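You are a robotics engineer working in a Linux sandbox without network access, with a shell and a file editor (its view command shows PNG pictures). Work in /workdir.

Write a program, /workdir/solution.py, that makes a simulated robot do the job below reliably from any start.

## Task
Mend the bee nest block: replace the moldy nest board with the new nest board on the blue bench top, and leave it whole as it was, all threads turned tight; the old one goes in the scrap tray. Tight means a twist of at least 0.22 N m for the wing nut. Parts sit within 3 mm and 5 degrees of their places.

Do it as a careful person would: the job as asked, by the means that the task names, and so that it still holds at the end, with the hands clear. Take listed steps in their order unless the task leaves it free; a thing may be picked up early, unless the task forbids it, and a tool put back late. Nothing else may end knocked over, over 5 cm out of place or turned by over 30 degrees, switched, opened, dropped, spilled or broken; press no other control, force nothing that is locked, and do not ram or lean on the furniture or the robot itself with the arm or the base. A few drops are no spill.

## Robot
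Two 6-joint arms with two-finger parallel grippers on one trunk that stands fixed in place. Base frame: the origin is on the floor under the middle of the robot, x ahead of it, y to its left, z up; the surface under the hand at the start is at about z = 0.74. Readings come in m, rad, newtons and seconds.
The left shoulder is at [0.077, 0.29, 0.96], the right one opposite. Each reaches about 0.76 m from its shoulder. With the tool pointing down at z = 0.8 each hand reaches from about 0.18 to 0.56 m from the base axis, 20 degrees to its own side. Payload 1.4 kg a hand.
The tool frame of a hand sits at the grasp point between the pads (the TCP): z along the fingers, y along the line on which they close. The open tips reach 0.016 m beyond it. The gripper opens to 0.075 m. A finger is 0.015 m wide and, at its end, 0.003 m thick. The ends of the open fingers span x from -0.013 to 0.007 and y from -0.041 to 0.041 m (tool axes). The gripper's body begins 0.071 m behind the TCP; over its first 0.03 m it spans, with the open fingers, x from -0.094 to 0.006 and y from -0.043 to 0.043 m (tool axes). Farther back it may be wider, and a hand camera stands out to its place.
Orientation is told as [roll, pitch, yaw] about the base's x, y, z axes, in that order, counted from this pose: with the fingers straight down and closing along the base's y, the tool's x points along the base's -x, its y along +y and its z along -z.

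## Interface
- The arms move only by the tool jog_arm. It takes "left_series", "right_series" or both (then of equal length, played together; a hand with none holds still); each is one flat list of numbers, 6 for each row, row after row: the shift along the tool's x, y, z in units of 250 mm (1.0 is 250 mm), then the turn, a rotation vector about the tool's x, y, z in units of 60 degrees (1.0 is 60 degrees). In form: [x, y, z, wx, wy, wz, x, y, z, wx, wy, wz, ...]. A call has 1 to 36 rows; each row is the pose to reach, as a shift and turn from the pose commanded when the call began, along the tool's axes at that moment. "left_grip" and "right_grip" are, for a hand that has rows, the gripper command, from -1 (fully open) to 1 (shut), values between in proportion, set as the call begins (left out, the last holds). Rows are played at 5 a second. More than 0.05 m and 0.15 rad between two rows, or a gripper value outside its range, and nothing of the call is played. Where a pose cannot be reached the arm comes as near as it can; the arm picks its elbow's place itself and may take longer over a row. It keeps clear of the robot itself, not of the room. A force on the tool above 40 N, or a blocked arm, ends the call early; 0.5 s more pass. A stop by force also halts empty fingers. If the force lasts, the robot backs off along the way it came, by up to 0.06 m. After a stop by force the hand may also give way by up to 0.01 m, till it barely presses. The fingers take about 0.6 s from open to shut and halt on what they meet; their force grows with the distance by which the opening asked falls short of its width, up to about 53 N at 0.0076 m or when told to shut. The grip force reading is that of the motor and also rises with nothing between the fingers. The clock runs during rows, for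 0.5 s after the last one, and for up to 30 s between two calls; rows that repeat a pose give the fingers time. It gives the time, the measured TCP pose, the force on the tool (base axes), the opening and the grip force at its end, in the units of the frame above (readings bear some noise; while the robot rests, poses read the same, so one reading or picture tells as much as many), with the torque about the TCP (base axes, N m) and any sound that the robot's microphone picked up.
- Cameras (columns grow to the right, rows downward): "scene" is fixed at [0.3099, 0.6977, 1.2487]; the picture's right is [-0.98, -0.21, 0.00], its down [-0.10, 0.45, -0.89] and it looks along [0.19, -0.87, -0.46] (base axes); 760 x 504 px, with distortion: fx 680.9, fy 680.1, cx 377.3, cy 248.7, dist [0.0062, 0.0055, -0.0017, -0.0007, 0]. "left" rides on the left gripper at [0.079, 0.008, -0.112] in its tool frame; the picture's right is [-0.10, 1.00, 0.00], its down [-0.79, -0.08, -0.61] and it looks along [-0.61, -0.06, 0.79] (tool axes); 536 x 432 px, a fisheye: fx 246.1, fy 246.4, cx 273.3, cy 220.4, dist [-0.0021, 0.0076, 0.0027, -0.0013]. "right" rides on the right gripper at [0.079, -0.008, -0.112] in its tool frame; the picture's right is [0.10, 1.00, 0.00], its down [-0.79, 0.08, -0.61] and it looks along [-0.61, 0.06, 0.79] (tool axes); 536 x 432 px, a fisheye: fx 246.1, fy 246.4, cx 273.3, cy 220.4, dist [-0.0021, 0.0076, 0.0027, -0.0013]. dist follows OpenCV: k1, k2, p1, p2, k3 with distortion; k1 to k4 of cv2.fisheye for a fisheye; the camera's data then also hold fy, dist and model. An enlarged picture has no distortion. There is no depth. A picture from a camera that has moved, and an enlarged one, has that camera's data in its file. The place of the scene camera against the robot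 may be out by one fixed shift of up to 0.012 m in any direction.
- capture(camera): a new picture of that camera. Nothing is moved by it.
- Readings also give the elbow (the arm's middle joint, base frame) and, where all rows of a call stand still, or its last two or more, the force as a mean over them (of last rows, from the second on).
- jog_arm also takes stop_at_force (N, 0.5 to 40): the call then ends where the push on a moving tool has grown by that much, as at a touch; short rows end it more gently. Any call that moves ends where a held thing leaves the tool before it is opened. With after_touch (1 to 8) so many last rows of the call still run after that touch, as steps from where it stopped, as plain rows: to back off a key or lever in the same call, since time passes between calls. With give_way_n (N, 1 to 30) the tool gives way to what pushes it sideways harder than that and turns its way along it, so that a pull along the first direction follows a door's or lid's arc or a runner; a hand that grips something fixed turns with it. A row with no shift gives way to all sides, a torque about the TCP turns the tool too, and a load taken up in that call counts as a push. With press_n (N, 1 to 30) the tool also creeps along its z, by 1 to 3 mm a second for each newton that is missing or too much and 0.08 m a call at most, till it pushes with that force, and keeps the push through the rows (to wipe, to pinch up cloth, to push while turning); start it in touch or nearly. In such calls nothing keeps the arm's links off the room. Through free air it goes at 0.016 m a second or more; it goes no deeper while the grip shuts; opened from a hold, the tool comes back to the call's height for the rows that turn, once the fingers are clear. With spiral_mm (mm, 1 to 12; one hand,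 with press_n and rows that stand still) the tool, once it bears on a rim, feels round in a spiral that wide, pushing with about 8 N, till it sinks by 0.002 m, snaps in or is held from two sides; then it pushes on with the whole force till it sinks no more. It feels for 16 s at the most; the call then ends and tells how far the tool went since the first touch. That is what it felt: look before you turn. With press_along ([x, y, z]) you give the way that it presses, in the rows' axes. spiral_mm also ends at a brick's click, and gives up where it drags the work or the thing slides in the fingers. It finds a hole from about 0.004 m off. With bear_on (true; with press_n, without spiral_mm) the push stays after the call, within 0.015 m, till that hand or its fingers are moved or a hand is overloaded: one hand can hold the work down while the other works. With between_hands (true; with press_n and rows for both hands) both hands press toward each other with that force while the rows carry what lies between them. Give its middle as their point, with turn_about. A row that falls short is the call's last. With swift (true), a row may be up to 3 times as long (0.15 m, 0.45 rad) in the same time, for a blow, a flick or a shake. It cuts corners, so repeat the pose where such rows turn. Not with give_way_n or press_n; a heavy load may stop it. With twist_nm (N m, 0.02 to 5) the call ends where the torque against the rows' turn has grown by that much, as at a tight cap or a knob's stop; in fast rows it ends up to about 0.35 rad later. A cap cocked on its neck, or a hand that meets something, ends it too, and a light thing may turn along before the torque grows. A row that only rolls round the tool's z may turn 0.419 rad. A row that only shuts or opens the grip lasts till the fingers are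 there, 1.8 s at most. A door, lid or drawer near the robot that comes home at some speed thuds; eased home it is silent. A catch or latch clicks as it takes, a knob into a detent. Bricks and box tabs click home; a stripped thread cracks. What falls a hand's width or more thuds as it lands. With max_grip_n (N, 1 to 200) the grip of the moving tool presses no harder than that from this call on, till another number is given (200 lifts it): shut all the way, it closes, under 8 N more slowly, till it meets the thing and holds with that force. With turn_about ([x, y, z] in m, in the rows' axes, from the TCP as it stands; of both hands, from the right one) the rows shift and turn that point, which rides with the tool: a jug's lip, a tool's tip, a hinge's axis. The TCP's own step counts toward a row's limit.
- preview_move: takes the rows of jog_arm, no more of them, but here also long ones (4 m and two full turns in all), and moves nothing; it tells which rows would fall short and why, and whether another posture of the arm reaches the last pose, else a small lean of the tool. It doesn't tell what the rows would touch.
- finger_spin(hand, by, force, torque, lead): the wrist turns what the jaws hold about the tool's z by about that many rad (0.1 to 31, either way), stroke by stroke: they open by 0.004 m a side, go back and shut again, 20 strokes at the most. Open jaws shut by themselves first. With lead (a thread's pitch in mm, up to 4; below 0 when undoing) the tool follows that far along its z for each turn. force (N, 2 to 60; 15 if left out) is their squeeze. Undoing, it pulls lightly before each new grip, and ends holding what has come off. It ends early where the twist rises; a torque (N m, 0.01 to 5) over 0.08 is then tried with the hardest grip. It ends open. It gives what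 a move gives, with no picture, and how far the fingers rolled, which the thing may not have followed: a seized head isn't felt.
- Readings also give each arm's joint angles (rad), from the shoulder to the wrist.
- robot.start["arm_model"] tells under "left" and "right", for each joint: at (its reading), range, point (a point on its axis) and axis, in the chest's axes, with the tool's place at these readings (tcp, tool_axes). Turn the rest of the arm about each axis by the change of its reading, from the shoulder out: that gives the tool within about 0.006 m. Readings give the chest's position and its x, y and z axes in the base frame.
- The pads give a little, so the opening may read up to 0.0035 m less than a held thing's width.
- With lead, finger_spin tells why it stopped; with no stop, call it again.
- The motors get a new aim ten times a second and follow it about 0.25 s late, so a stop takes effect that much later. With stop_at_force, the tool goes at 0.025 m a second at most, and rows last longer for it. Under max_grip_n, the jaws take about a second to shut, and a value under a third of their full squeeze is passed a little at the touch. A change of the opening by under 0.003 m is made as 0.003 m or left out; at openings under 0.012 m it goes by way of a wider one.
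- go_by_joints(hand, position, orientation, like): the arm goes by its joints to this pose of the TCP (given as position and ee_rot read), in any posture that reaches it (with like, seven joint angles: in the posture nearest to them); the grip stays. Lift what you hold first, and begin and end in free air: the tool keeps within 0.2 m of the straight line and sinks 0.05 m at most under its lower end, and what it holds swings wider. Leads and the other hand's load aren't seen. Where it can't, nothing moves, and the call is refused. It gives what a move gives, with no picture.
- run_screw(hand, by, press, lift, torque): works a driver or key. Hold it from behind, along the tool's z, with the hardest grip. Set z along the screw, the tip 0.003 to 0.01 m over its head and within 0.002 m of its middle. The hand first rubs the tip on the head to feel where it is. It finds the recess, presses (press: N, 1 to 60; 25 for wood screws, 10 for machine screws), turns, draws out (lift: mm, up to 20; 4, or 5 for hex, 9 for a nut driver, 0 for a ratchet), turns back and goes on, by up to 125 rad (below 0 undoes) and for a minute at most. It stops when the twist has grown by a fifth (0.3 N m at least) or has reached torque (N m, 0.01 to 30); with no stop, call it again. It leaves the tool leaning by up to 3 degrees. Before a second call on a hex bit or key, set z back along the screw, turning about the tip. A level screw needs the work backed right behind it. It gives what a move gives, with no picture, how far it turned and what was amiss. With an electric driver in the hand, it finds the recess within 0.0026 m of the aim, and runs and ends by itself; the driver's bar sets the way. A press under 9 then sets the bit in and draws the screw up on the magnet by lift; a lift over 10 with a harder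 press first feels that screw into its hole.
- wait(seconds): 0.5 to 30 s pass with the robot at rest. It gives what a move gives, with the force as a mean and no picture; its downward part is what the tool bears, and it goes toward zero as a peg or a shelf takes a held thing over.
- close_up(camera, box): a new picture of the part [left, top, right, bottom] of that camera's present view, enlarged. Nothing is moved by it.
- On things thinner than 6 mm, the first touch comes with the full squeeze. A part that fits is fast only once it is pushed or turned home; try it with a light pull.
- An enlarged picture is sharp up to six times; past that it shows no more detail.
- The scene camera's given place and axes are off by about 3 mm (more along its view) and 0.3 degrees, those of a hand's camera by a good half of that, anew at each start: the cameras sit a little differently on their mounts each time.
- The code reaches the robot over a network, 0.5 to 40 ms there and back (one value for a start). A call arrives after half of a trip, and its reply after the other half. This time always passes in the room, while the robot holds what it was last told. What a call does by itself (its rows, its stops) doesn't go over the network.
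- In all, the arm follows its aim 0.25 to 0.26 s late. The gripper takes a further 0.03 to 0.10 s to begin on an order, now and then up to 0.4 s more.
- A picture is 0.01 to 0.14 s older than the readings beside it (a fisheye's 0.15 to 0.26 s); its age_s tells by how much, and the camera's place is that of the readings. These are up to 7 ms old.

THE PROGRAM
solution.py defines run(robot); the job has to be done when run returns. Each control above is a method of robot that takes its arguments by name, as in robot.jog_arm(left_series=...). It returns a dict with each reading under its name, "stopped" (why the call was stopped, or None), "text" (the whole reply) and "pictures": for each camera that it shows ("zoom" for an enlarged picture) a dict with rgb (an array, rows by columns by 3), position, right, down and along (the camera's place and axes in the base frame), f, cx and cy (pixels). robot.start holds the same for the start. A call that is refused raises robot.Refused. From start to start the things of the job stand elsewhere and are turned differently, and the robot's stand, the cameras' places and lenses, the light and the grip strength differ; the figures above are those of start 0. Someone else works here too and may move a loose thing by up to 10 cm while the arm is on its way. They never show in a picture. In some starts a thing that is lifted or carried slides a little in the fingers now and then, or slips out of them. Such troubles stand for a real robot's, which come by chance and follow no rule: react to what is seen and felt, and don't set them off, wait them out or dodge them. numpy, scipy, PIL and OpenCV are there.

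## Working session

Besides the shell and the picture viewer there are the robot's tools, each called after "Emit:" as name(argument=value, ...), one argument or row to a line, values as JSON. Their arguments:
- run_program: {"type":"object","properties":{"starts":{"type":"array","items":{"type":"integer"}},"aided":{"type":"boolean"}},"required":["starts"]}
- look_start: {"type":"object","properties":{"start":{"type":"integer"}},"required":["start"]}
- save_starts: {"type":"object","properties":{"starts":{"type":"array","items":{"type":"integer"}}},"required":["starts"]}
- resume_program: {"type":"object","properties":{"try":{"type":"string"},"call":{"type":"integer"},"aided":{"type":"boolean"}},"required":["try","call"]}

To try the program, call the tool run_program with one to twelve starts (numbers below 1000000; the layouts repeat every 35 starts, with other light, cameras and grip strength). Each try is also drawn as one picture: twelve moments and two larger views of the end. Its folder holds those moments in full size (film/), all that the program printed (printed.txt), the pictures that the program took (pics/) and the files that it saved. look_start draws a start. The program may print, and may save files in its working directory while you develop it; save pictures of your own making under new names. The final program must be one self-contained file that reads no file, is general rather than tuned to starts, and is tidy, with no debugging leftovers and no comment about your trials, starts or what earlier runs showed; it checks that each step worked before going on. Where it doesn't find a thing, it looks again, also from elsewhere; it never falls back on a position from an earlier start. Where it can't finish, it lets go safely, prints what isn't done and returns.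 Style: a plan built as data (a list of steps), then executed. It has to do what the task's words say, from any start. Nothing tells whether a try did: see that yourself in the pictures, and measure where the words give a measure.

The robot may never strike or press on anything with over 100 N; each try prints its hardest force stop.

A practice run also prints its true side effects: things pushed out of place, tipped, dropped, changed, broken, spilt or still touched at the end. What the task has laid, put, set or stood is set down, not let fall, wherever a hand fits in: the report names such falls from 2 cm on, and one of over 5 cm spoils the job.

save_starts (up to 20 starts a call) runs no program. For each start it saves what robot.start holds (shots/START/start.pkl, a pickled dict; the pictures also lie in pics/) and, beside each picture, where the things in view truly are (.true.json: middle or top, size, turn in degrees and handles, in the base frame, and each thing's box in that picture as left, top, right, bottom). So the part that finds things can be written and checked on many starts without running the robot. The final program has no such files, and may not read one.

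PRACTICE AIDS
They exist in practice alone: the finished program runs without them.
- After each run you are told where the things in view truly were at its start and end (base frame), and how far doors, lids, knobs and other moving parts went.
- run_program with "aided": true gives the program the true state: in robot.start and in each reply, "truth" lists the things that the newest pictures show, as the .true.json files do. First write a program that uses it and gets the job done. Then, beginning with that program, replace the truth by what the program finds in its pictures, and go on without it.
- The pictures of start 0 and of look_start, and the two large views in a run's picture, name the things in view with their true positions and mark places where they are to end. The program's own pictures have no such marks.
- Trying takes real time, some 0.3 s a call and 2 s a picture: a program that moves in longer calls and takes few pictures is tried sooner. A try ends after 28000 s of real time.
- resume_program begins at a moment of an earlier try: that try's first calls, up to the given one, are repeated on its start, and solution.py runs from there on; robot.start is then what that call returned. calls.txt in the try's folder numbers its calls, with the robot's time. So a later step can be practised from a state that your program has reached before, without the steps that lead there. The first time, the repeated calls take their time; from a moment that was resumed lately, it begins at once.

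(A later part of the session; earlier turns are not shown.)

```bash
cd /workdir/dev; cmp solution_v10.py ../solution.py && echo same; cat src/i_job.py
```

```text
same


# ---------------------------------------------------------------- the job

LOOKOUTS = [(0.3, 0.17, 0), (0.27, 0.34, 20), (0.33, 0.06, -22), (0.36, 0.25, 0), (0.2, 0.14, -15)]  # m, m, degrees
TRAY_SPOTS = [(0, 0), (12, 0), (-12, 0), (0, 10), (0, -10), (10, 10), (-10, 10), (10, -10), (-10, -10)]  # mm, degrees
ATTEMPTS = 16


class Job(Hands):
    """The steps of the plan. Each can be run again after a trouble, and goes on from where things are."""

    def __init__(self, robot):
        super().__init__(robot)
        self.moldy = None
        self.home = Place(self.belief, np.eye(4))

    def lookouts(self, arms, places):
        return [(arm, hand_over(level(x, y * arm.sign, 0.99, yaw * DEG * arm.sign), 17 * DEG))
                for arm in arms for x, y, yaw in places]

    def lookouts_over_block(self, arms):
        """Arms and poses for seeing what the block hides from the other lookouts."""
        T = self.block.pose()
        ways = [(arm, hand_over(level(*T[:2, 3], 0.95, arm.chain.bearing(T) + turn * DEG), -15 * DEG))
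                for arm in arms for turn in (-110, 110)]
        return [(arm, tool) for arm, tool in ways if arm.slack(tool) > 0.02]

    def look_from(self, arm, tool):
        self.open_hand(arm)
        self.travel(arm, tool)
        return self.look_round(arm)

    def survey(self):
        """Find every thing and the free room on the bench, from more lookouts if need be."""
        shots = []
        for places in (LOOKOUTS[:2], LOOKOUTS[2:]):
            if not shots or self.lost() or not all(arm.calibrated for arm in self.arms):
                shots += [(arm, self.look_from(arm, tool)) for arm, tool in self.lookouts(self.arms, places)]
        self.check_found()
        self.map = Map([arm.view(*shot) for arm, shot in shots], self.standing())

    def check_found(self):
        self.vain_searches = self.vain_searches + 1 if self.lost() else 0
        if self.lost():
            raise Trouble("cannot find " + " or ".join(thing.name for thing in self.lost()))

    def dark_board(self):
        """The board in the block whose side is far darker than the others, if there is one."""
        for place in LOOKOUTS:
            for arm, tool in self.lookouts(self.arms[::-1], [place]):
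                self.look_from(arm, tool)
                eye = inv(self.block.pose()) @ arm.camera()
                if abs(eye[1, 3]) > 0.1 and self.locate(arm, self.foot, 1 * MM, demand=LENIENT):
                    shades = self.shades(arm)
                    return self.layers[shades.argmin()] if np.diff(np.sort(shades))[0] > 0.4 else None
        raise Trouble("cannot see the side of the block")

    def find_moldy(self):
        self.moldy = self.dark_board()
        if self.moldy is None:
            raise Trouble("no board looks moldy")
        self.moldy.name, self.moldy.hue, self.new.seat = "the moldy board", None, self.moldy.seat

    def watch_block(self):
        """Measure the block with the fixed camera, with the nearer arm back where it was out of its sight."""
        arm = max(self.arms, key=lambda arm: arm.sign * self.onlooker.camera()[1, 3])
        self.travel(arm, arm.first_pose)
        self.locate(self.onlooker, self.foot, 0, demand=LENIENT)

    def note_home(self):
        self.watch_block()
        self.belief.copy(self.block.index, self.home.index)

    def bring_block_near(self):
        self.shift_block(self.best_work_pose())

    def take_off_nut(self, nut):
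        wrench = Wrench(self, nut)
        if nut.base is self.block:
            wrench.unscrew()
        self.stand_up(nut)
        if not self.is_on_bench(nut):
            self.lay_down(nut, wrench.ways_to_hold())

    def lay_aside(self, layer, support):
        """Move a layer from the rods onto the one that was laid aside before it, or else to a free spot."""
        on_top = support and raised(support.pose(), support.size[2])
        if self.is_on_bench(layer) or support and self.is_at_rest(layer) and distance(layer.pose(), on_top) < 15 * MM:
            return
        merit, arm, grasp, target = self.best_transfer(layer, both_ways(on_top), support.base) if support else NO_WAY
        if merit < 0.1:
            return self.lay_down(layer, self.ways_onward(layer, (self.block.pose() @ layer.seat)[None], self.block))
        self.take(arm, layer, grasp)
        self.set_down(layer, target)

    def in_tray(self, board):
        return self.is_at_rest(board) and self.height_of(board) < 10 * MM and self.tray.is_under(board.corners())

    def scrap(self, board):
        if self.in_tray(board):
            return
        spots = both_ways(np.array([level(x * MM, 0, TRAY_FLOOR, yaw * DEG) for x, yaw in TRAY_SPOTS]))
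        target = self.bring(board, self.tray.pose() @ spots, self.tray.base)
        arm, spot = board.base, inv(self.tray.pose()) @ target
        self.travel(arm, raised(target, 70 * MM) @ inv(board.offset))
        self.look(arm, self.tray, 3 * MM)
        self.set_down(board, self.tray.pose() @ spot)
        if not self.in_tray(board):
            raise Trouble(f"{board.name} is not in the tray")

    def is_seated(self, layer):
        return layer.base is self.block and abs(self.height_of(layer) - layer.seat[2, 3]) < 3 * MM

    def put_on(self, layer):
        if self.is_seated(layer):
            return
        seat = self.block.pose() @ layer.seat
        target = self.bring(layer, both_ways(seat) if layer is self.new else seat[None], self.block)
        arm = layer.base
        self.thread(layer, target, layer.seat[2, 3])
        if self.height_of(layer) - layer.seat[2, 3] > 3 * MM:
            raise Trouble(f"{layer.name} is not down on its seat")
        arm.relax()
        arm.grip(FULL_OPENING)
        layer.attach(self.block, layer.seat)
        self.withdraw(arm, self.headroom(seat, self.block))
        self.look(arm, self.foot)

    def fetch_nut(self, wrench):
        """Get a loose nut into the hand that is to turn it, by way of the other hand if need be."""
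        nut, arm, ways = wrench.nut, wrench.arm, wrench.ways_to_hold()

        def merits():
            return self.merit(nut.pose()[None], ways[0], nut.base)[self.arms.index(arm), :, 0]

        self.stand_up(nut)
        if nut.base is arm and abs(tilt_of(nut.offset) - tilt_of(wrench.grasp)) < 3 * DEG:
            return
        if nut.base in self.arms or merits().max() < 0.1:
            self.lay_down(nut, ways)
        self.take(arm, nut, ways[0][merits().argmax()])

    def screw_on(self, nut):
        wrench = Wrench(self, nut)
        if nut.base is self.block:
            wrench.come(TIGHTEN)
        else:
            self.fetch_nut(wrench)
            wrench.start_thread()
        wrench.run_down()
        wrench.leave()

    def tighten(self, nut):
        wrench = Wrench(self, nut)
        wrench.come(TIGHTEN)
        wrench.tighten()
        wrench.leave()

    def return_block(self):
        """Put the block where it stood at first, each time allowing for half of the last miss."""
        seats, allowance = np.array([nut.seat for nut in self.nuts]), np.zeros(6)
        for k in range(6):
            self.watch_block()
            off = distance(self.block.pose() @ seats, self.home.pose() @ seats).max()
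            if off < 1.6 * MM or k == 5:
                break
            if k and off < 8 * MM:
                allowance += as_six(inv(self.block.pose()) @ self.home.pose()) / 2
            self.shift_block(self.home.pose() @ nudge(allowance))
        if off > 15 * MM:
            raise Trouble("the block is not back in its place")

    def inspect(self):
        if self.dark_board():
            raise Trouble("there is still a dark board in the block")

    def free_hand(self, arm):
        """Take a hand up from whatever it was at, with its part if it still has it and that comes along."""
        arm.relax()
        part = self.held(arm)
        if part and self.in_fingers(part) and self.is_over_rods(part) and self.height_of(part) < ROD_TOP:
            try:
                self.glide(part, ROD_TOP + 3 * MM)
            except Trouble:
                self.lose(part)
        elif part and not self.in_fingers(part):
            self.lose(part)
        if not self.held(arm):
            self.open_hand(arm)
        if arm.pose()[2, 3] < 0.92:
            self.withdraw(arm, 0.92 - arm.pose()[2, 3])

    def empty_hands(self):
        for arm in self.arms:
            if self.held(arm):
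                self.lay_down(self.held(arm))

    def recover(self, afresh):
        """After a trouble: free the hands and find what is not where it was; to begin afresh, lay down what is held."""
        for arm in self.arms:
            self.free_hand(arm)
        free = sorted((arm for arm in self.arms if not self.held(arm)), key=lambda arm: arm.pose()[2, 3])
        self.block.loosen(2 * MM)
        for part in self.lost():
            if part.base is self.block and not self.foot.missing:
                self.spot_on_rods(free[0], part)
        if self.lost():
            self.look_round(free[0])
        if not self.map:
            return
        for arm, tool in (self.lookouts(free, LOOKOUTS[:2]) + self.lookouts_over_block(free)
                          + self.lookouts(free, LOOKOUTS[2:])):
            if self.lost():
                self.look_from(arm, tool)
        self.check_found()
        if afresh:
            self.empty_hands()

    def stand_clear(self):
        """Put down whatever is still held, and take both hands away."""
        for arm in self.arms:
            self.free_hand(arm)
        self.empty_hands()
        for arm in self.arms:
            self.park(arm)


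def first_steps(job):
    return [("find the things on the bench", job.survey),
            ("tell which board is moldy", job.find_moldy),
            ("note where the block stands", job.note_home)]


def repair_steps(job):
    above = job.layers[:job.layers.index(job.moldy):-1]
    return [("bring the block within easy reach", job.bring_block_near),
            *[(f"take off {nut.name}", job.take_off_nut, nut) for nut in job.nuts],
            *[(f"lay {layer.name} aside", job.lay_aside, layer, support)
              for layer, support in zip(above, [None, *above])],
            ("put the moldy board in the scrap tray", job.scrap, job.moldy),
            *[(f"put {layer.name} on the block", job.put_on, layer) for layer in [job.new, *above[::-1]]],
            *[(f"screw {nut.name} on", job.screw_on, nut) for nut in job.nuts],
            *[(f"tighten {nut.name}", job.tighten, nut) for nut in job.nuts],
            *[(f"check that {nut.name} is still tight", job.tighten, nut) for nut in job.nuts],
            ("put the block back in its place", job.return_block),
            ("look the block over", job.inspect)]


def last_steps(job):
    return [("take the hands away", job.stand_clear)]


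def execute(job, plan):
    """Run the steps in their order, each until it has worked; tells whether all of them did."""
    for k, (what, action, *things) in enumerate(plan):
        for attempt in range(ATTEMPTS):
            try:
                if attempt and action != job.stand_clear:
                    job.recover(afresh=attempt % 4 == 0)
                action(*things)
                print("done:", what)
                break
            except Exception as trouble:
                print(f"trying to {what}: {trouble}")
        else:
            print("not done:", "; ".join(step[0] for step in plan[k:]))
            return False
    return True


def run(robot):
    job = Job(robot)
    mended = execute(job, first_steps(job)) and execute(job, repair_steps(job))
    execute(job, last_steps(job))
    print("The nest block is mended." if mended else "The nest block is not mended.")
```

```bash
cd /workdir/dev; cat src/h_hands.py
```

```text
# ---------------------------------------------------------------- handling

HOVER = 4.5 * MM
AIMS = np.array([(0, 0, 0), (0, 0, 0), (0, 0, 0), (1, 0, 0), (-1, 0, 0), (0, 1, 0), (0, -1, 0),
                 (0, 0, 14), (0, 0, -14), (2, 0, 0), (-2, 0, 0)]) * MM


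class Hands(Planner):
    """Taking, carrying and putting down. Each method checks its work and raises Trouble if it failed."""

    def park(self, arm):
        goal = hand_over(level(0.2, 0.42 * arm.sign, 0.99, 30 * DEG * arm.sign))
        if distance(arm.pose(), goal) > 50 * MM:
            arm.run_along(self.best_trail(arm, goal), FAST)

    def travel(self, arm, goal):
        self.park(next(other for other in self.arms if other is not arm))
        arm.run_along(self.best_trail(arm, goal), STEADY if self.held(arm) else FAST)
        if distance(arm.pose(), goal) > 35 * MM:
            arm.relax()
            raise Trouble(f"something holds the {arm.side} arm back")

    def open_hand(self, arm, opening=FULL_OPENING):
        if abs(arm.opening - opening) > 2 * MM:
            arm.grip(opening)

    def withdraw(self, arm, height):
        """Go straight up, by this much or as far as the arm reaches."""
        poses = np.array([raised(arm.pose(), share * height) for share in np.linspace(1, 0, 11)])
        arm.line(poses[(arm.slack(poses) > min(0, arm.slack(poses[-1]) - 0.01)).argmax()], STEADY / 2)

    def close_on(self, arm, part, grasp, opening=FULL_OPENING):
        """Bring the fingers round a standing part and shut them."""
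        witness, planned = self.foot if part.base is self.block else part, part.pose()
        self.failed_grasps.append(planned @ grasp)
        self.open_hand(arm, opening)
        self.travel(arm, raised(planned @ grasp, self.headroom(planned, part.base)))
        self.look(arm, witness, 2 * MM)
        if distance(planned, part.pose()) > 25 * MM:
            raise Trouble(f"{part.name} has moved")
        arm.line(raised(part.pose() @ grasp, 22 * MM), STEADY / 2)
        self.look(arm, witness)
        arm.line(part.pose() @ grasp)
        self.look(arm, witness, 0.5 * MM)
        goal = part.pose() @ grasp
        if distance(arm.pose(), goal) > BLOCKED or not arm.settle(goal, 1.3 * MM):
            raise Trouble(f"the fingers did not get round {part.name}")
        if part.kind == "toppled":
            arm.dip(6 * MM)
        arm.grip(0)

    def grasp(self, arm, part, grasp):
        self.close_on(arm, part, grasp)
        if abs(arm.opening - part.size[1]) > 5 * MM:
            (self.foot if part.base is self.block else part).missing = True
            raise Trouble(f"the fingers missed {part.name}")
        self.failed_grasps.pop()

    def take(self, arm, part, grasp):
        """Lift a part clear of where it is, unless it is in the hand already."""
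        if part.base is arm:
            return
        place = part.base
        self.grasp(arm, part, grasp)
        offset = inv(arm.pose()) @ part.pose()
        offset[1, 3] = 0
        part.attach(arm, offset)
        if place is self.block:
            self.glide(part, ROD_TOP + 3 * MM)
        self.withdraw(arm, 14 * MM if place is self.block else 35 * MM)
        self.gauge_held(part)

    def lower(self, part, target):
        """Lower a held part until it rests at about this pose."""
        arm = part.base
        for gap in (22 * MM, 6 * MM):
            arm.line(raised(target, gap) @ inv(part.offset), rest=1)
            if part.pose()[2, 3] > target[2, 3] + gap + 7 * MM:
                raise Trouble(f"something is in the way of {part.name}")
        arm.settle(raised(target, 6 * MM) @ inv(part.offset), 3 * MM)
        for depth in np.array([4, 8, 12]) * MM:
            arm.line(raised(target, -depth) @ inv(part.offset), CREEP, push=TOUCH)
            if part.pose()[2, 3] - target[2, 3] + depth > 2.5 * MM:
                return
        raise Trouble(f"nothing bears {part.name}")

    def set_down(self, part, target):
        """Stand a held part at a pose, and see that it stays there."""
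        arm = part.base
        self.travel(arm, raised(target, 40 * MM) @ inv(part.offset))
        self.gauge_held(part)
        self.lower(part, target)
        self.check_grip(part)
        resting = level(*part.pose()[:2, 3], target[2, 3], yaw_of(part.pose()))
        arm.relax()
        arm.grip(FULL_OPENING)
        if tilt_of(target) > 45 * DEG:
            part.kind, resting = "nut", self.fallen(part, part.pose() @ ON_SIDE)
        self.put(part, resting, 2 * MM)
        self.withdraw(arm, 40 * MM)
        self.look(arm, part, 2 * MM)

    def lay_down(self, part, onward=None):
        """Move a part to a free spot of the bench."""
        _, arm, grasp, spot = self.best_spot(part, onward)
        self.take(arm, part, grasp)
        self.set_down(part, spot)

    def on_rods(self, part, height):
        """The tool's pose with a held part in line with the rods, the way round that it is now."""
        turn = yaw_of(part.pose()) - yaw_of(self.block.pose())
        turn -= 0 if part.kind == "nut" else wrap(turn, np.pi)
        return self.block.pose() @ level(part.seat[0, 3], 0, height, turn) @ inv(part.offset)

    def glide(self, part, height):
        """Slide a held part up or down the rods, in short steps, never forcing it."""
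        arm, way, sticking = part.base, np.sign(height - self.height_of(part)), 0
        while way * (height - self.height_of(part)) > 2.5 * MM:
            before = self.height_of(part)
            step = 13 * MM if way > 0 else min(before - height, 13 * MM)
            arm.line(self.on_rods(part, before + way * step), SLOW, push=TOUCH, rest=1)
            if way * (self.height_of(part) - before) < step / 2 - 1.5 * MM:
                arm.relax()
                sticking += 1
                if sticking > 6:
                    raise Trouble(f"{part.name} sticks on the rods")
                self.sight(part)

    def sight(self, part):
        """Measure how a held part sits in the fingers and where the block is."""
        arm = part.base
        self.gauge_held(part)
        self.look(arm, self.foot)

    def line_up(self, part, aim):
        """Bring a held part to where a dip lands its holes on the tips of the rods."""
        arm = part.base
        goal = self.on_rods(part, ROD_TOP - 0.5 * MM) @ part.offset @ level(aim[0], aim[1], 0, aim[2])
        holes = [(0, 0, 0)] if part.kind == "nut" else [(-ROD_X, 0, 0), (ROD_X, 0, 0)]
        tolerance = np.array([0.1, 0.1, 0.1, 15, 15, 50 if part.kind == "nut" else 2]) * MM
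        for _ in range(8):
            drop = part.pose()[2, 3] - goal[2, 3]
            landing = arm.chain.forward(arm.dipped(drop)) @ part.offset
            miss = np.linalg.norm((carry(landing, holes) - carry(goal, holes))[:, :2], axis=1).max()
            if miss < 0.45 * MM and 1.5 * MM < drop < 9 * MM and tilt_of(landing) < 1.5 * DEG:
                break
            by_wrist = arm.chain.approach(arm.dipped(drop), goal, tolerance, np.array([1e-5, 1, 1e-5, 1, 1, 1]),
                                          part.offset)
            if tilt_of(arm.chain.forward(by_wrist) @ part.offset) > 1.2 * DEG or not 2.5 * MM < drop < 9 * MM:
                posture = arm.chain.inverse(goal @ inv(part.offset))
                posture[1] += HOVER / arm.chain.jacobian(posture)[2, 1]
                arm.line(arm.chain.forward(posture), rest=1)
            else:
                by_wrist[:3] = arm.joints()[:3]
                arm.follow(by_wrist[None], push=TOUCH)
        return part.pose()[2, 3] - goal[2, 3]

    def slips_on(self, part):
        """Whether light dips take a held part from the tips of the rods down onto them."""
        for k in range(8):
            before = self.height_of(part)
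            part.base.dip(3.5 * MM)
            if self.height_of(part) < ROD_TOP - 4.5 * MM:
                return True
            if k and self.height_of(part) > before - 0.6 * MM:
                break
        return False

    def thread(self, part, target, height):
        """Take a held part over the rods, turned like the target, and down them to a height."""
        arm = part.base
        self.travel(arm, raised(target, BENCH_Z + ROD_TOP + 18 * MM - target[2, 3]) @ inv(part.offset))
        self.sight(part)
        arm.line(self.on_rods(part, ROD_TOP + HOVER + 1.5 * MM))
        for aim in AIMS:
            self.line_up(part, aim)
            self.sight(part)
            arm.dip(self.line_up(part, aim) + 3 * MM)
            if self.slips_on(part):
                break
            arm.dip(self.height_of(part) - ROD_TOP - HOVER)
        else:
            raise Trouble(f"{part.name} does not go onto the rods")
        self.glide(part, height + 2 * MM)
        arm.line(self.on_rods(part, height - 3 * MM), CREEP, push=TOUCH)
        self.check_grip(part)

    def drag(self, layer):
        """Slide a layer over the bench to where it can be taken, with the shut fingers pressed on it."""
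        arm, touch, goal = self.best_drag(layer)
        self.close_on(arm, layer, touch, 0)
        try:
            for T in (layer.pose(), goal):
                arm.line(raised(T @ touch, -9 * MM), push=-4 * UP)
        finally:
            self.put(layer, self.fallen(layer, arm.pose() @ inv(touch)), 5 * MM)
            self.withdraw(arm, 45 * MM)
        self.open_hand(arm)
        self.look(arm, layer, 5 * MM)

    def bring(self, part, targets, place):
        """Get a part into a hand that can take it to one of the targets, and give that target."""
        for _ in range(3):
            if part.kind in LAYERS and self.is_on_bench(part) and self.ease(part, part.pose()[None]) < 0:
                self.drag(part)
        merit, arm, grasp, target = self.best_transfer(part, targets, place)
        if merit < 0.25:
            detour, other, first_grasp, spot = self.best_spot(part, self.ways_onward(part, targets, place))
            if detour > merit + 0.1:
                self.take(other, part, first_grasp)
                self.set_down(part, spot)
                merit, arm, grasp, target = self.best_transfer(part, targets, place)
        if merit < -0.25:
            raise Trouble(f"no hand can take {part.name} to its place")
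        self.take(arm, part, grasp)
        return target

    def rescue(self, nut):
        """Move a nut from a tight spot to open ground. Where the block leaves no room for that, push it aside."""
        if self.best_pinch(nut)[0] < 0.1:
            self.shift_block(self.best_work_pose(nut))
        merit, arm, grasp = self.best_pinch(nut)
        if merit < -0.2:
            nut.missing = True
            raise Trouble(f"no hand can get at {nut.name}")
        self.close_on(arm, nut, grasp, NARROW)
        nut.attach(arm, inv(grasp))
        self.withdraw(arm, 25 * MM)
        if arm.opening < 1.5 * MM:
            raise Trouble(f"the fingers missed {nut.name}")
        grasps, costs, _ = grasps_of(nut.kind)
        spot = self.best_spot(nut, (grasps, np.ones((2, len(grasps))), costs))[3]
        self.travel(arm, raised(spot, 25 * MM) @ grasp)
        self.lower(nut, spot)
        self.put(nut, spot, 5 * MM)
        self.open_hand(arm, NARROW)
        self.withdraw(arm, 60 * MM)
        self.look(arm, nut, 5 * MM)

    def stand_up(self, nut):
        """See that a loose nut stands upright and within reach.

        A toppled one is taken by the tips of its wings and rolled: from its wings onto its hub, and from
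        there until it tips onto its foot.
        """
        low_down = nut.base not in self.arms and self.height_of(nut) < FOOT[2] + 2 * MM
        if low_down and self.ease(nut, nut.pose()[None]) < 0.2:
            self.rescue(nut)
        onto_hub = pose(turn=(0, 28 * DEG, 0))
        onto_foot = turned(pose((0, 0, 3.5 * MM), (0, -43 * DEG, 0)), 90 * DEG) @ inv(ON_SIDE)
        for _ in range(3):
            if nut.kind == "nut":
                return
            spots = both_ways(self.free_spots(nut, 45 * MM)[:1000:7])
            spot = self.bring(nut, spots @ onto_foot, None) @ inv(onto_foot)
            on_wings = tilt_of(nut.seen @ ON_SIDE) > tilt_of(ON_SIDE) + 6 * DEG
            self.set_down(nut, spot @ (onto_hub if on_wings else onto_foot))
        raise Trouble(f"{nut.name} does not stand up")

    def shift_block(self, goal):
        """Take the block by its roof to a pose: just off the bench if it is bolted, else sliding."""
        if np.allclose(goal, self.block.pose()):
            return
        roof, bolted = self.layers[-1], all(nut.base is self.block for nut in self.nuts)
        lift, weight = bolted * 5 * MM, bolted * BLOCK_WEIGHT * UP
        grasps, costs, _ = grasps_of("roof")
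        ends = np.array([roof.pose(), goal @ roof.offset])
        merit = self.merit(ends, grasps, self.block).min(2) - costs - 8 * np.abs(grasps[:, 0, 3])
        a, g = np.unravel_index(merit.argmax(), merit.shape)
        arm = self.arms[a]
        self.grasp(arm, roof, grasps[g])
        offset = inv(arm.pose()) @ self.block.pose()
        try:
            arm.line(raised(arm.pose(), lift), CREEP, push=weight)
            arm.line(raised(goal, lift) @ inv(offset), SLOW, push=weight)
            arm.settle(raised(goal, 0.6 * lift) @ inv(offset), 1.5 * MM, push=weight)
            arm.line(raised(goal, -2 * MM) @ inv(offset), CREEP, push=TOUCH)
        finally:
            self.block.move(arm.pose() @ offset)
            self.block.loosen(2 * MM)
        self.open_hand(arm)
        self.withdraw(arm, 45 * MM)
        self.look(arm, self.foot, 2 * MM)


# ---------------------------------------------------------------- turning a wing nut

QUARTER = 90 * DEG
LOOSEN, TIGHTEN = 1, -1
LIGHT_GRIP = NUT[1] - 4 * MM
TIGHT_READING = 0.4  # N m at the wrist: the 0.22 that is asked for, the joint's own friction and a margin


class Wrench:
    """A hand that turns a nut in half turns. Headings are counted from the middle of its stroke."""

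    def __init__(self, hands, nut):
        self.hands, self.nut = hands, nut
        _, self.arm, self.grasp, self.middle = hands.best_wrench(hands.block.pose() @ nut.seat)

    def ways_to_hold(self):
        """The grasps with which this hand can bring the nut to its rod, with their merits and costs."""
        merits = np.where([[arm is self.arm] * 2 for arm in self.hands.arms], 1.0, -9.0)
        return both_ways(np.eye(4)) @ self.grasp, merits, np.zeros(2)

    def rise(self):
        return self.hands.height_of(self.nut) - SEAT

    def heading(self):
        return wrap(yaw_of(self.arm.pose() @ inv(self.grasp)) - self.middle)

    def nut_at(self, heading, rise):
        return level(*(self.hands.block.pose() @ self.nut.seat)[:3, 3] + rise * UP, self.middle + heading)

    def tool(self, heading, rise):
        return self.nut_at(heading, rise) @ self.grasp

    def start(self, way):
        """The heading, as far back as can be, at which the fingers fit beside the wings."""
        wings = way * (yaw_of(self.nut.pose()) - self.middle)
        return way * max(wrap(wings + 30 * DEG, np.pi) - 30 * DEG, -QUARTER)

    def sweep(self, heading, pace, lead=0.0, **options):
        first, rise = self.heading(), self.rise()
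        turns = eased(abs(heading - first) / pace) * (heading - first)
        poses = [self.tool(first + turn, rise + lead * turn / (2 * np.pi)) for turn in turns]
        return self.arm.follow(self.arm.chain.inverse(poses), **options)

    def come(self, way):
        """Bring the open fingers round the nut."""
        self.hands.open_hand(self.arm)
        self.hands.travel(self.arm, self.tool(self.start(way), self.rise() + 35 * MM))
        self.hands.look(self.arm, self.hands.foot, 2 * MM)
        self.hands.gauge_nut(self.arm, self.nut, search=True)
        self.arm.line(self.tool(self.heading(), self.rise()))

    def engage(self, way, opening):
        """Swing the open fingers back and close them on the nut."""
        self.hands.open_hand(self.arm)
        for _ in range(3):
            if abs(self.start(way) - self.heading()) > 12 * DEG:
                self.sweep(self.start(way), 0.3)
            self.hands.gauge_nut(self.arm, self.nut)
            if abs(self.start(way) - self.heading()) <= 12 * DEG:
                break
        self.arm.settle(self.tool(self.heading(), self.rise()), 1.3 * MM, rest=1)
        self.arm.grip(opening)
        if abs(self.arm.opening - NUT[1]) > 5 * MM:
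            raise Trouble(f"the fingers missed {self.nut.name}")

    def turn(self, heading, pace, push, **options):
        """Turn the gripped nut, pushing it up or down the while; False if the twist stopped it."""
        first = self.heading()
        done = self.sweep(heading, pace, PITCH, rest=1, push=push * UP, **options)
        turn = self.heading() - first
        self.nut.offset = turned(raised(self.nut.offset, PITCH * turn / (2 * np.pi)), turn)
        return done

    def comes_free(self):
        """Pull lightly at the gripped nut; whether it slides up its rod while the block stays down."""
        hands, arm, low = self.hands, self.arm, self.arm.pose()
        arm.line(raised(low, 7 * MM), CREEP, push=TOUCH)
        if arm.pose()[2, 3] - low[2, 3] < 3.5 * MM:
            return False
        fit = hands.fit(arm, hands.foot, hands.block.pose(), six(2 * MM, 0.015))
        return not fit or carry(arm.camera() @ fit.pose, [self.nut.seat[:3, 3]])[0, 2] < BENCH_Z + SEAT + 3 * MM

    def unscrew(self):
        """Turn the nut off its thread and lift it from the rod."""
        self.come(LOOSEN)
        for _ in range(24):
            seated = self.rise() < 0.9 * MM
            self.engage(LOOSEN, 0 if seated else LIGHT_GRIP)
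            held, last = inv(self.arm.pose()) @ self.nut.pose(), self.rise() > THREAD_LENGTH - 0.7 * MM
            self.turn(QUARTER, 0.12 if seated else 0.2, -8 * seated, twist_nm=0.8)
            if last and self.comes_free():
                self.nut.attach(self.arm, held)
                self.arm.grip(0)
                self.hands.glide(self.nut, ROD_TOP + 3 * MM)
                self.hands.withdraw(self.arm, 14 * MM)
                return self.hands.gauge_held(self.nut)
        raise Trouble(f"{self.nut.name} does not come off")

    def start_thread(self):
        """Set the held nut on its rod and give it a first half turn."""
        self.hands.thread(self.nut, self.nut_at(QUARTER, 0), SEAT + THREAD_LENGTH)
        turn = yaw_of(self.nut.pose()) - yaw_of(self.hands.block.pose())
        self.nut.attach(self.hands.block, level(self.nut.seat[0, 3], 0, SEAT + THREAD_LENGTH, turn))
        self.arm.grip(LIGHT_GRIP)
        self.turn(-QUARTER, 0.2, -2.5, twist_nm=0.2)

    def run_down(self):
        """Turn the nut down until it touches the roof."""
        for _ in range(24):
            self.engage(TIGHTEN, LIGHT_GRIP)
            if self.rise() > 1.0 * MM:
                self.turn(-QUARTER, 0.2, -2.5 * (self.rise() > THREAD_LENGTH - 1.2 * MM), twist_nm=0.2)
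            elif not self.turn(-QUARTER, 0.08, -6, twist_nm=0.1):
                return
        raise Trouble(f"{self.nut.name} does not run down")

    def tighten(self):
        """Turn the seated nut on in small steps, pressing so that the block holds still, until it is tight."""
        for _ in range(5):
            self.engage(TIGHTEN, 0)
            heading, twists = self.heading() - 5 * DEG, [0, 0]
            while heading > -SWEEP:
                self.turn(heading, 0.1, -12)
                twists.append(abs(self.arm.twist))
                if np.mean(twists[-3:]) > TIGHT_READING or np.mean(twists[-2:]) > 1.15 * TIGHT_READING:
                    return
                heading -= (10 if len(twists) > 4 and twists[-1] < 0.28 else 4) * DEG
        raise Trouble(f"{self.nut.name} does not get tight")

    def leave(self):
        self.arm.relax()
        self.hands.open_hand(self.arm)
        self.hands.gauge_nut(self.arm, self.nut)
        self.hands.withdraw(self.arm, 35 * MM)
        if self.rise() > 1.2 * MM:
            raise Trouble(f"{self.nut.name} is not down on the roof")
```

```bash
cd /workdir/dev; cat src/g_plan.py; cat ../runs/043_start224/printed.txt
```

```text
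# ---------------------------------------------------------------- choosing grasps, places and paths

PINCH = 12 * MM
PINCH_HEIGHT = 8 * MM
SWEEP = 98 * DEG
NARROW = NUT[0] + 16 * MM
NO_WAY = (-1, None, None, None)


def hand_over(T, lean=0.0, back=0.0):
    """The tool's pose with the fingers pinching at T, `back` of it toward the camera, and leaning that way."""
    return T @ pose((-back, 0, 0), (0, -lean, 0)) @ pose(turn=TOOL_DOWN) @ pose((0, 0, -PINCH))


def grasps_of(kind):
    """Poses of the tool in a part's frame, what each costs, and which let the camera see the rods' foot."""
    if kind == "toppled":
        ways = np.array([(flip, lean, (np.cos(flip) - lean + 0.14) * 6 * MM)
                         for flip in (0, np.pi) for lean in np.array([9, -15, 22]) * DEG])
    elif kind == "nut":
        ways = lattice([0, np.pi], np.array([6, 10, 14, 20, 32, -15]) * DEG, [0]).reshape(-1, 3)
    else:
        ways = lattice([0, np.pi], np.array([0, 8, 16, 24]) * DEG, np.array([0, 15, 30, 42]) * MM).reshape(-1, 3)
    _, lean, back = ways.T
    tools = np.array([hand_over(level(0, 0, PINCH_HEIGHT, flip), *way) for flip, *way in ways])
    costs = 0.6 * np.abs(lean - 9 * DEG)
    if kind in ("nut", "toppled"):
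        return tools, costs, np.full(len(tools), True)
    sighted = (back > 0.17 * (lean - 9 * DEG)) & (back > 0.1 * (4 * DEG - lean))
    return tools, costs + 5 * np.abs(back - 18 * MM), sighted


class Planner(Scene):
    """A merit of 1 means ample reach and room, one of 0 that there is none left."""

    def __init__(self, robot):
        super().__init__(robot)
        self.failed_grasps = []

    def headroom(self, T, place):
        """How far a part or the fingertips rise from a pose to be clear of the place where it is."""
        return np.maximum(BENCH_Z + ROD_TOP + 16 * MM - T[..., 2, 3], 45 * MM) if place is self.block else 40 * MM

    def merit(self, poses, grasps, place=None, opening=FULL_OPENING):
        """The merit of holding a part, for each arm, grasp and pose; `place` is what it rests on."""
        above = poses.copy()
        above[:, 2, 3] += self.headroom(poses, place)
        tools = np.array([poses, above])[:, None] @ grasps[:, None]
        reach = np.array([arm.slack(tools).min(0) for arm in self.arms]) / 0.15
        hand = hand_points(opening)
        gap, worth = np.full(reach.shape[1:], -1.0), (reach > 0).any(0)
        points, tips = carry(tools[0][worth], hand), hand[:, 2] > -20 * MM
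        around = self.clearance(points, place)
        around = np.where(tips, np.maximum(around, 1.5 * MM + 0.1 * around), around - 10 * MM)
        over_bench = points[..., 2] - BENCH_Z + np.where(tips, 15 * MM, -3 * MM)
        gap[worth] = np.minimum(around, over_bench).min(-1).clip(None, 15 * MM)
        for tool in self.failed_grasps:
            gap[worth] -= 12 * MM * (np.abs(points - carry(tool, hand)).max((1, 2)) < 10 * MM)
        return np.minimum(reach, gap / (15 * MM)).clip(-1, 1)

    def ways_to_hold(self, part, threading=False):
        """The grasps of a part where it is now, with the merit and the cost of each for each arm."""
        if part.base in self.arms:
            return inv(part.offset)[None], np.where([[arm is part.base] for arm in self.arms], 1.0, -9.0), np.zeros(1)
        grasps, costs, sighted = grasps_of(part.kind)
        merit = self.merit(part.pose()[None], grasps, part.base)[..., 0]
        keep = (merit > 0).any(0) & (sighted | (not threading))
        return grasps[keep], merit[:, keep], costs[keep]

    def ways_onward(self, part, targets, place):
        """Like ways_to_hold, for a part at the best of the targets."""
        grasps, costs, sighted = grasps_of(part.kind)
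        return grasps, self.merit(targets, grasps, place).max(2) - 9 * (~sighted & (place is self.block)), costs

    def best_transfer(self, part, targets, place):
        """The merit, arm, grasp and target of the best way to take a part to one of the targets."""
        grasps, at_source, costs = self.ways_to_hold(part, place is self.block)
        if not len(grasps):
            return NO_WAY
        merit = np.minimum(at_source[..., None], self.merit(targets, grasps, place))
        a, g, t = np.unravel_index((merit - costs[:, None] - 0.002 * np.arange(len(targets))).argmax(), merit.shape)
        return merit[a, g, t], self.arms[a], grasps[g], targets[t]

    def free_spots(self, part, margin):
        """Poses on the bare bench with a margin round the part, the nearest ones first."""
        ground = footprint(np.maximum(part.size, BOARD[1]))
        cells = GRID[::5, ::5][self.map.room[::5, ::5] > BOARD[1] / 2 + margin / 2]
        spots = np.array([pose(cell) @ turn for cell in cells for turn in ANY_TURN])
        spots = spots[on_grid(self.map.room, carry(spots, ground)).min(1) > margin / 2]
        place = part.base if isinstance(part.base, Place) and part.base is not self.block else None
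        spots = spots[self.clearance(carry(spots, ground + [0, 0, 8 * MM]), place).min(1) > margin]
        return spots[np.argsort(np.linalg.norm(spots[:, :2, 3] - part.pose()[:2, 3], axis=1), kind="stable")]

    def best_spot(self, part, onward=None):
        """Like best_transfer, to a free spot from which the part can be taken again in one of the `onward` ways."""
        grasps, at_source, costs = self.ways_to_hold(part)
        best = NO_WAY
        for margin, worth in ((32 * MM, 1.0), (20 * MM, 0.6)) if len(grasps) else ():
            spots = self.free_spots(part, margin)
            for first in range(0, len(spots), 60):
                some = spots[first:first + 60]
                score = np.minimum(at_source[..., None], self.merit(some, grasps)) - costs[:, None]
                if onward and score.max() > best[0]:
                    later, at_end, later_costs = onward
                    back = np.minimum(at_end[..., None], self.merit(some, later)) - later_costs[:, None]
                    score = np.minimum(score, back.max((0, 1))) + 0.05 * score
                a, g, t = np.unravel_index(score.argmax(), score.shape)
                far = np.linalg.norm(some[:, :2, 3] - part.pose()[:2, 3], axis=1)
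                value = min(score[a, g, t], worth) - 0.5 * far[t]
                if value > best[0] and score[a, g, t] > -0.1:
                    best = (value, self.arms[a], grasps[g], some[t])
                if best[0] > min(worth, at_source.max()) - 0.5 * far[-1] - 0.1:
                    break
        if best[1] is None:
            raise Trouble(f"there is no free spot within reach for {part.name}")
        return best

    def ease(self, part, poses):
        """The merit, less the cost, of the best usual grasp of a standing part at each of these poses."""
        grasps, costs, _ = grasps_of(part.kind)
        return (self.merit(poses, grasps, part.base) - costs[:, None]).max((0, 1))

    def best_drag(self, layer):
        """The arm, the pose of its shut fingers over a layer, and a pose to slide it toward.

        The layer may trail the fingers, so it has to be easy to take a little short of that pose too.
        """
        here, shifts = layer.pose(), lattice(np.arange(-7, 8), np.arange(-7, 8), [0]).reshape(-1, 3) * 20 * MM
        ways = carry(here, footprint(layer.size) + [0, 0, 8 * MM]) + np.linspace(0, shifts, 6)[:, :, None]
        room = np.minimum(self.clearance(ways, layer.base), on_grid(self.map.room, ways)).min(-1)
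        shifts = shifts[(room > room[0].clip(None, 8 * MM) - MM).all(0)]
        trailing = shifts * np.maximum(1 - 25 * MM / (np.linalg.norm(shifts, axis=1, keepdims=True) + 1e-9), 0)
        goals, short = (np.array([pose(shift) @ here for shift in some]) for some in (shifts, trailing))
        worth = np.minimum(self.ease(layer, goals), self.ease(layer, short)).clip(None, 0.7) - 2 * distance(goals, here)
        best = np.argsort(-worth)[:20]
        across_grooves = np.array([90, -90, 65, -65, 115, -115, 40, -40, 140, -140]) * DEG
        touches = np.array([hand_over(level(x * MM, 0, layer.size[2] + 10 * MM, yaw), lean * DEG)
                            for x in (0, -35, 35) for lean in (9, 22, 32) for yaw in across_grooves])
        merit = self.merit(np.array([here, *goals[best]]), touches, layer.base, 0)
        merit = np.minimum(merit[..., :1], merit[..., 1:])
        score = np.minimum(merit, worth[best] + 0.2) + 0.1 * worth[best] - 0.0005 * np.arange(len(touches))[:, None]
        a, g, t = np.unravel_index(score.argmax(), score.shape)
        if merit[a, g, t] < -0.2:
            raise Trouble(f"no hand can get at {layer.name}")
        return self.arms[a], touches[g], goals[best[t]]

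    def best_pinch(self, nut):
        """The merit, arm and grasp for taking a nut from any side, with a clear view and a clear way down."""
        grasps = np.array([hand_over(level(0, 0, PINCH_HEIGHT, yaw * DEG), lean * DEG)
                           for lean in (9, -15, 22, -28, 32, 40) for yaw in range(0, 360, 15)])
        tools, block = nut.pose() @ grasps, self.shape_of(self.foot)[0].at(self.block.pose())
        hidden = block.hides((tools @ self.arms[0].told_mount)[:, :3, 3], nut.corners().mean(0))
        by_roof = carry(raised(tools, SEAT - self.height_of(nut) - 10 * MM), hand_points(NARROW))
        merit = self.merit(nut.pose()[None], grasps, nut.base, NARROW)[..., 0] + 0.15 * grasps[:, 2, 2] ** 2
        merit -= 9 * (hidden | (self.clearance(by_roof, nut.base).min(1) < 4 * MM))
        a, g = np.unravel_index(merit.argmax(), merit.shape)
        return merit[a, g], self.arms[a], grasps[g]

    def best_wrench(self, rod):
        """The merit, arm, grasp and middle heading for turning a nut that sits at this pose."""
        grasps, costs, _ = (ways[:4] for ways in grasps_of("nut"))
        choices = []
        for arm in self.arms:
            middle = arm.chain.bearing(rod)
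            poses = np.array([level(*rod[:3, 3] + [0, 0, rise], middle + turn)
                              for turn in np.linspace(-SWEEP, SWEEP, 7) for rise in (0, 30 * MM)])
            merits = (arm.slack(poses @ grasps[:, None]).min(1) / 0.15).clip(-1, 1.5)
            choices += [(merit - cost, arm, grasp, middle) for merit, cost, grasp in zip(merits, costs, grasps)]
        return max(choices, key=lambda choice: choice[0])

    def work_merit(self, T, stray=None):
        """How well the arms could work on the block if it stood at a pose, and get at a stray nut beside it."""
        nuts = min(self.best_wrench(T @ nut.seat)[0] for nut in self.nuts)
        if stray:
            nuts = min(nuts, gap_to_box(stray.pose()[None, :3, 3], T, FOOT)[0] / 0.09)
        if nuts < 0:
            return nuts
        grasps, costs, sighted = grasps_of("board")
        boards = self.merit((T @ self.new.seat)[None], grasps, self.block)[..., 0] - costs
        return min(nuts, boards[:, sighted].max() + 0.1, boards.max(1).min() + 0.5)

    def best_work_pose(self, stray=None):
        """The pose nearest to the block's own, with a free way to it, at which there is ample reach and room."""
        here = self.block.pose()
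        shifts = lattice(np.arange(-14, 5), np.arange(-10, 11), [0]).reshape(-1, 3) * 10 * MM
        best = (self.work_merit(here, stray) + 0.3, here)
        for shift in shifts[np.argsort(np.linalg.norm(shifts, axis=1), kind="stable")][1:]:
            if best[0] > 0.8:
                break
            way = np.array([pose(shift * share) @ here for share in (0.5, 1)])
            points = carry(way, footprint(FOOT) + [0, 0, 8 * MM])
            if on_grid(self.map.room, points).min() > 8 * MM and self.clearance(points, self.block).min() > 22 * MM:
                best = max(best, (self.work_merit(way[1], stray) - 0.001, way[1]), key=lambda choice: choice[0])
        return best[1]

    def aloft(self, arm, T, height):
        """The posture at or above a height over a pose, drawn in toward the shoulder as far as need be."""
        T = raised(T, max(height - T[2, 3], 0))
        inward = unit((arm.chain.points[0] - T[:3, 3]) * [1, 1, 0])
        poses = np.array([pose(inward * step) @ T for step in np.arange(20) * 10 * MM])
        return arm.chain.inverse(poses[(arm.slack(poses) > 0.03).argmax()])

    def best_trail(self, arm, goal):
        """Postures that lead to a pose, as low as is clear of everything."""
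        start, end = arm.joints(), arm.chain.inverse(goal)
        if arm.slack(goal) < -0.08:
            raise Trouble(f"the {arm.side} arm cannot reach there")
        points = hand_points(arm.opening)
        for thing in self.known():
            if thing.base is arm:
                points = np.vstack([points, carry(thing.offset, footprint(thing.size))])
        best = (-np.inf, None)
        for height in (None, 0.81, 0.85, 0.89, 0.92, 0.95, 0.98):
            stops = [start, *(self.aloft(arm, T, height) for T in (arm.pose(), goal) if height), end]
            if np.isnan(stops).any():
                continue
            trail = np.vstack([np.linspace(a, b, 25) for a, b in zip(stops, stops[1:])])
            tools = arm.chain.forward(trail)
            swept = carry(tools, points)
            gap = np.minimum(self.clearance(swept), swept[..., 2] - BENCH_Z).min(1)
            gone = np.append(0, np.cumsum(strides(tools)))
            wanted = np.minimum(gap[0] + 0.15 * gone, gap[-1] + 0.15 * (gone[-1] - gone)).clip(None, 25 * MM)
            best = max(best, ((gap - wanted).min(), trail), key=lambda choice: choice[0])
            if best[0] > -3 * MM:
                break
        return best[1]
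done: find the things on the bench
done: tell which board is moldy
done: note where the block stands
done: bring the block within easy reach
done: take off wing nut 1
done: take off wing nut 2
done: lay the roof aside
done: lay nest board 5 aside
done: lay nest board 4 aside
done: put the moldy board in the scrap tray
done: put the new nest board on the block
done: put nest board 4 on the block
done: put nest board 5 on the block
done: put the roof on the block
done: screw wing nut 1 on
trying to screw wing nut 2 on: the block is not where it was
done: screw wing nut 2 on
trying to tighten wing nut 1: the left arm cannot reach there
trying to tighten wing nut 1: the left arm cannot reach there
trying to tighten wing nut 1: the left arm cannot reach there
trying to tighten wing nut 1: the left arm cannot reach there
trying to tighten wing nut 1: the left arm cannot reach there
trying to tighten wing nut 1: the left arm cannot reach there
trying to tighten wing nut 1: the left arm cannot reach there
trying to tighten wing nut 1: the left arm cannot reach there
trying to tighten wing nut 1: the left arm cannot reach there
trying to tighten wing nut 1: the left arm cannot reach there
trying to tighten wing nut 1: the left arm cannot reach there
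trying to tighten wing nut 1: the left arm cannot reach there
trying to tighten wing nut 1: the left arm cannot reach there
trying to tighten wing nut 1: the left arm cannot reach there
trying to tighten wing nut 1: the left arm cannot reach there
trying to tighten wing nut 1: the left arm cannot reach there
not done: tighten wing nut 1; tighten wing nut 2; check that wing nut 1 is still tight; check that wing nut 2 is still tight; put the block back in its place; look the block over
done: take the hands away
The nest block is not mended.
```

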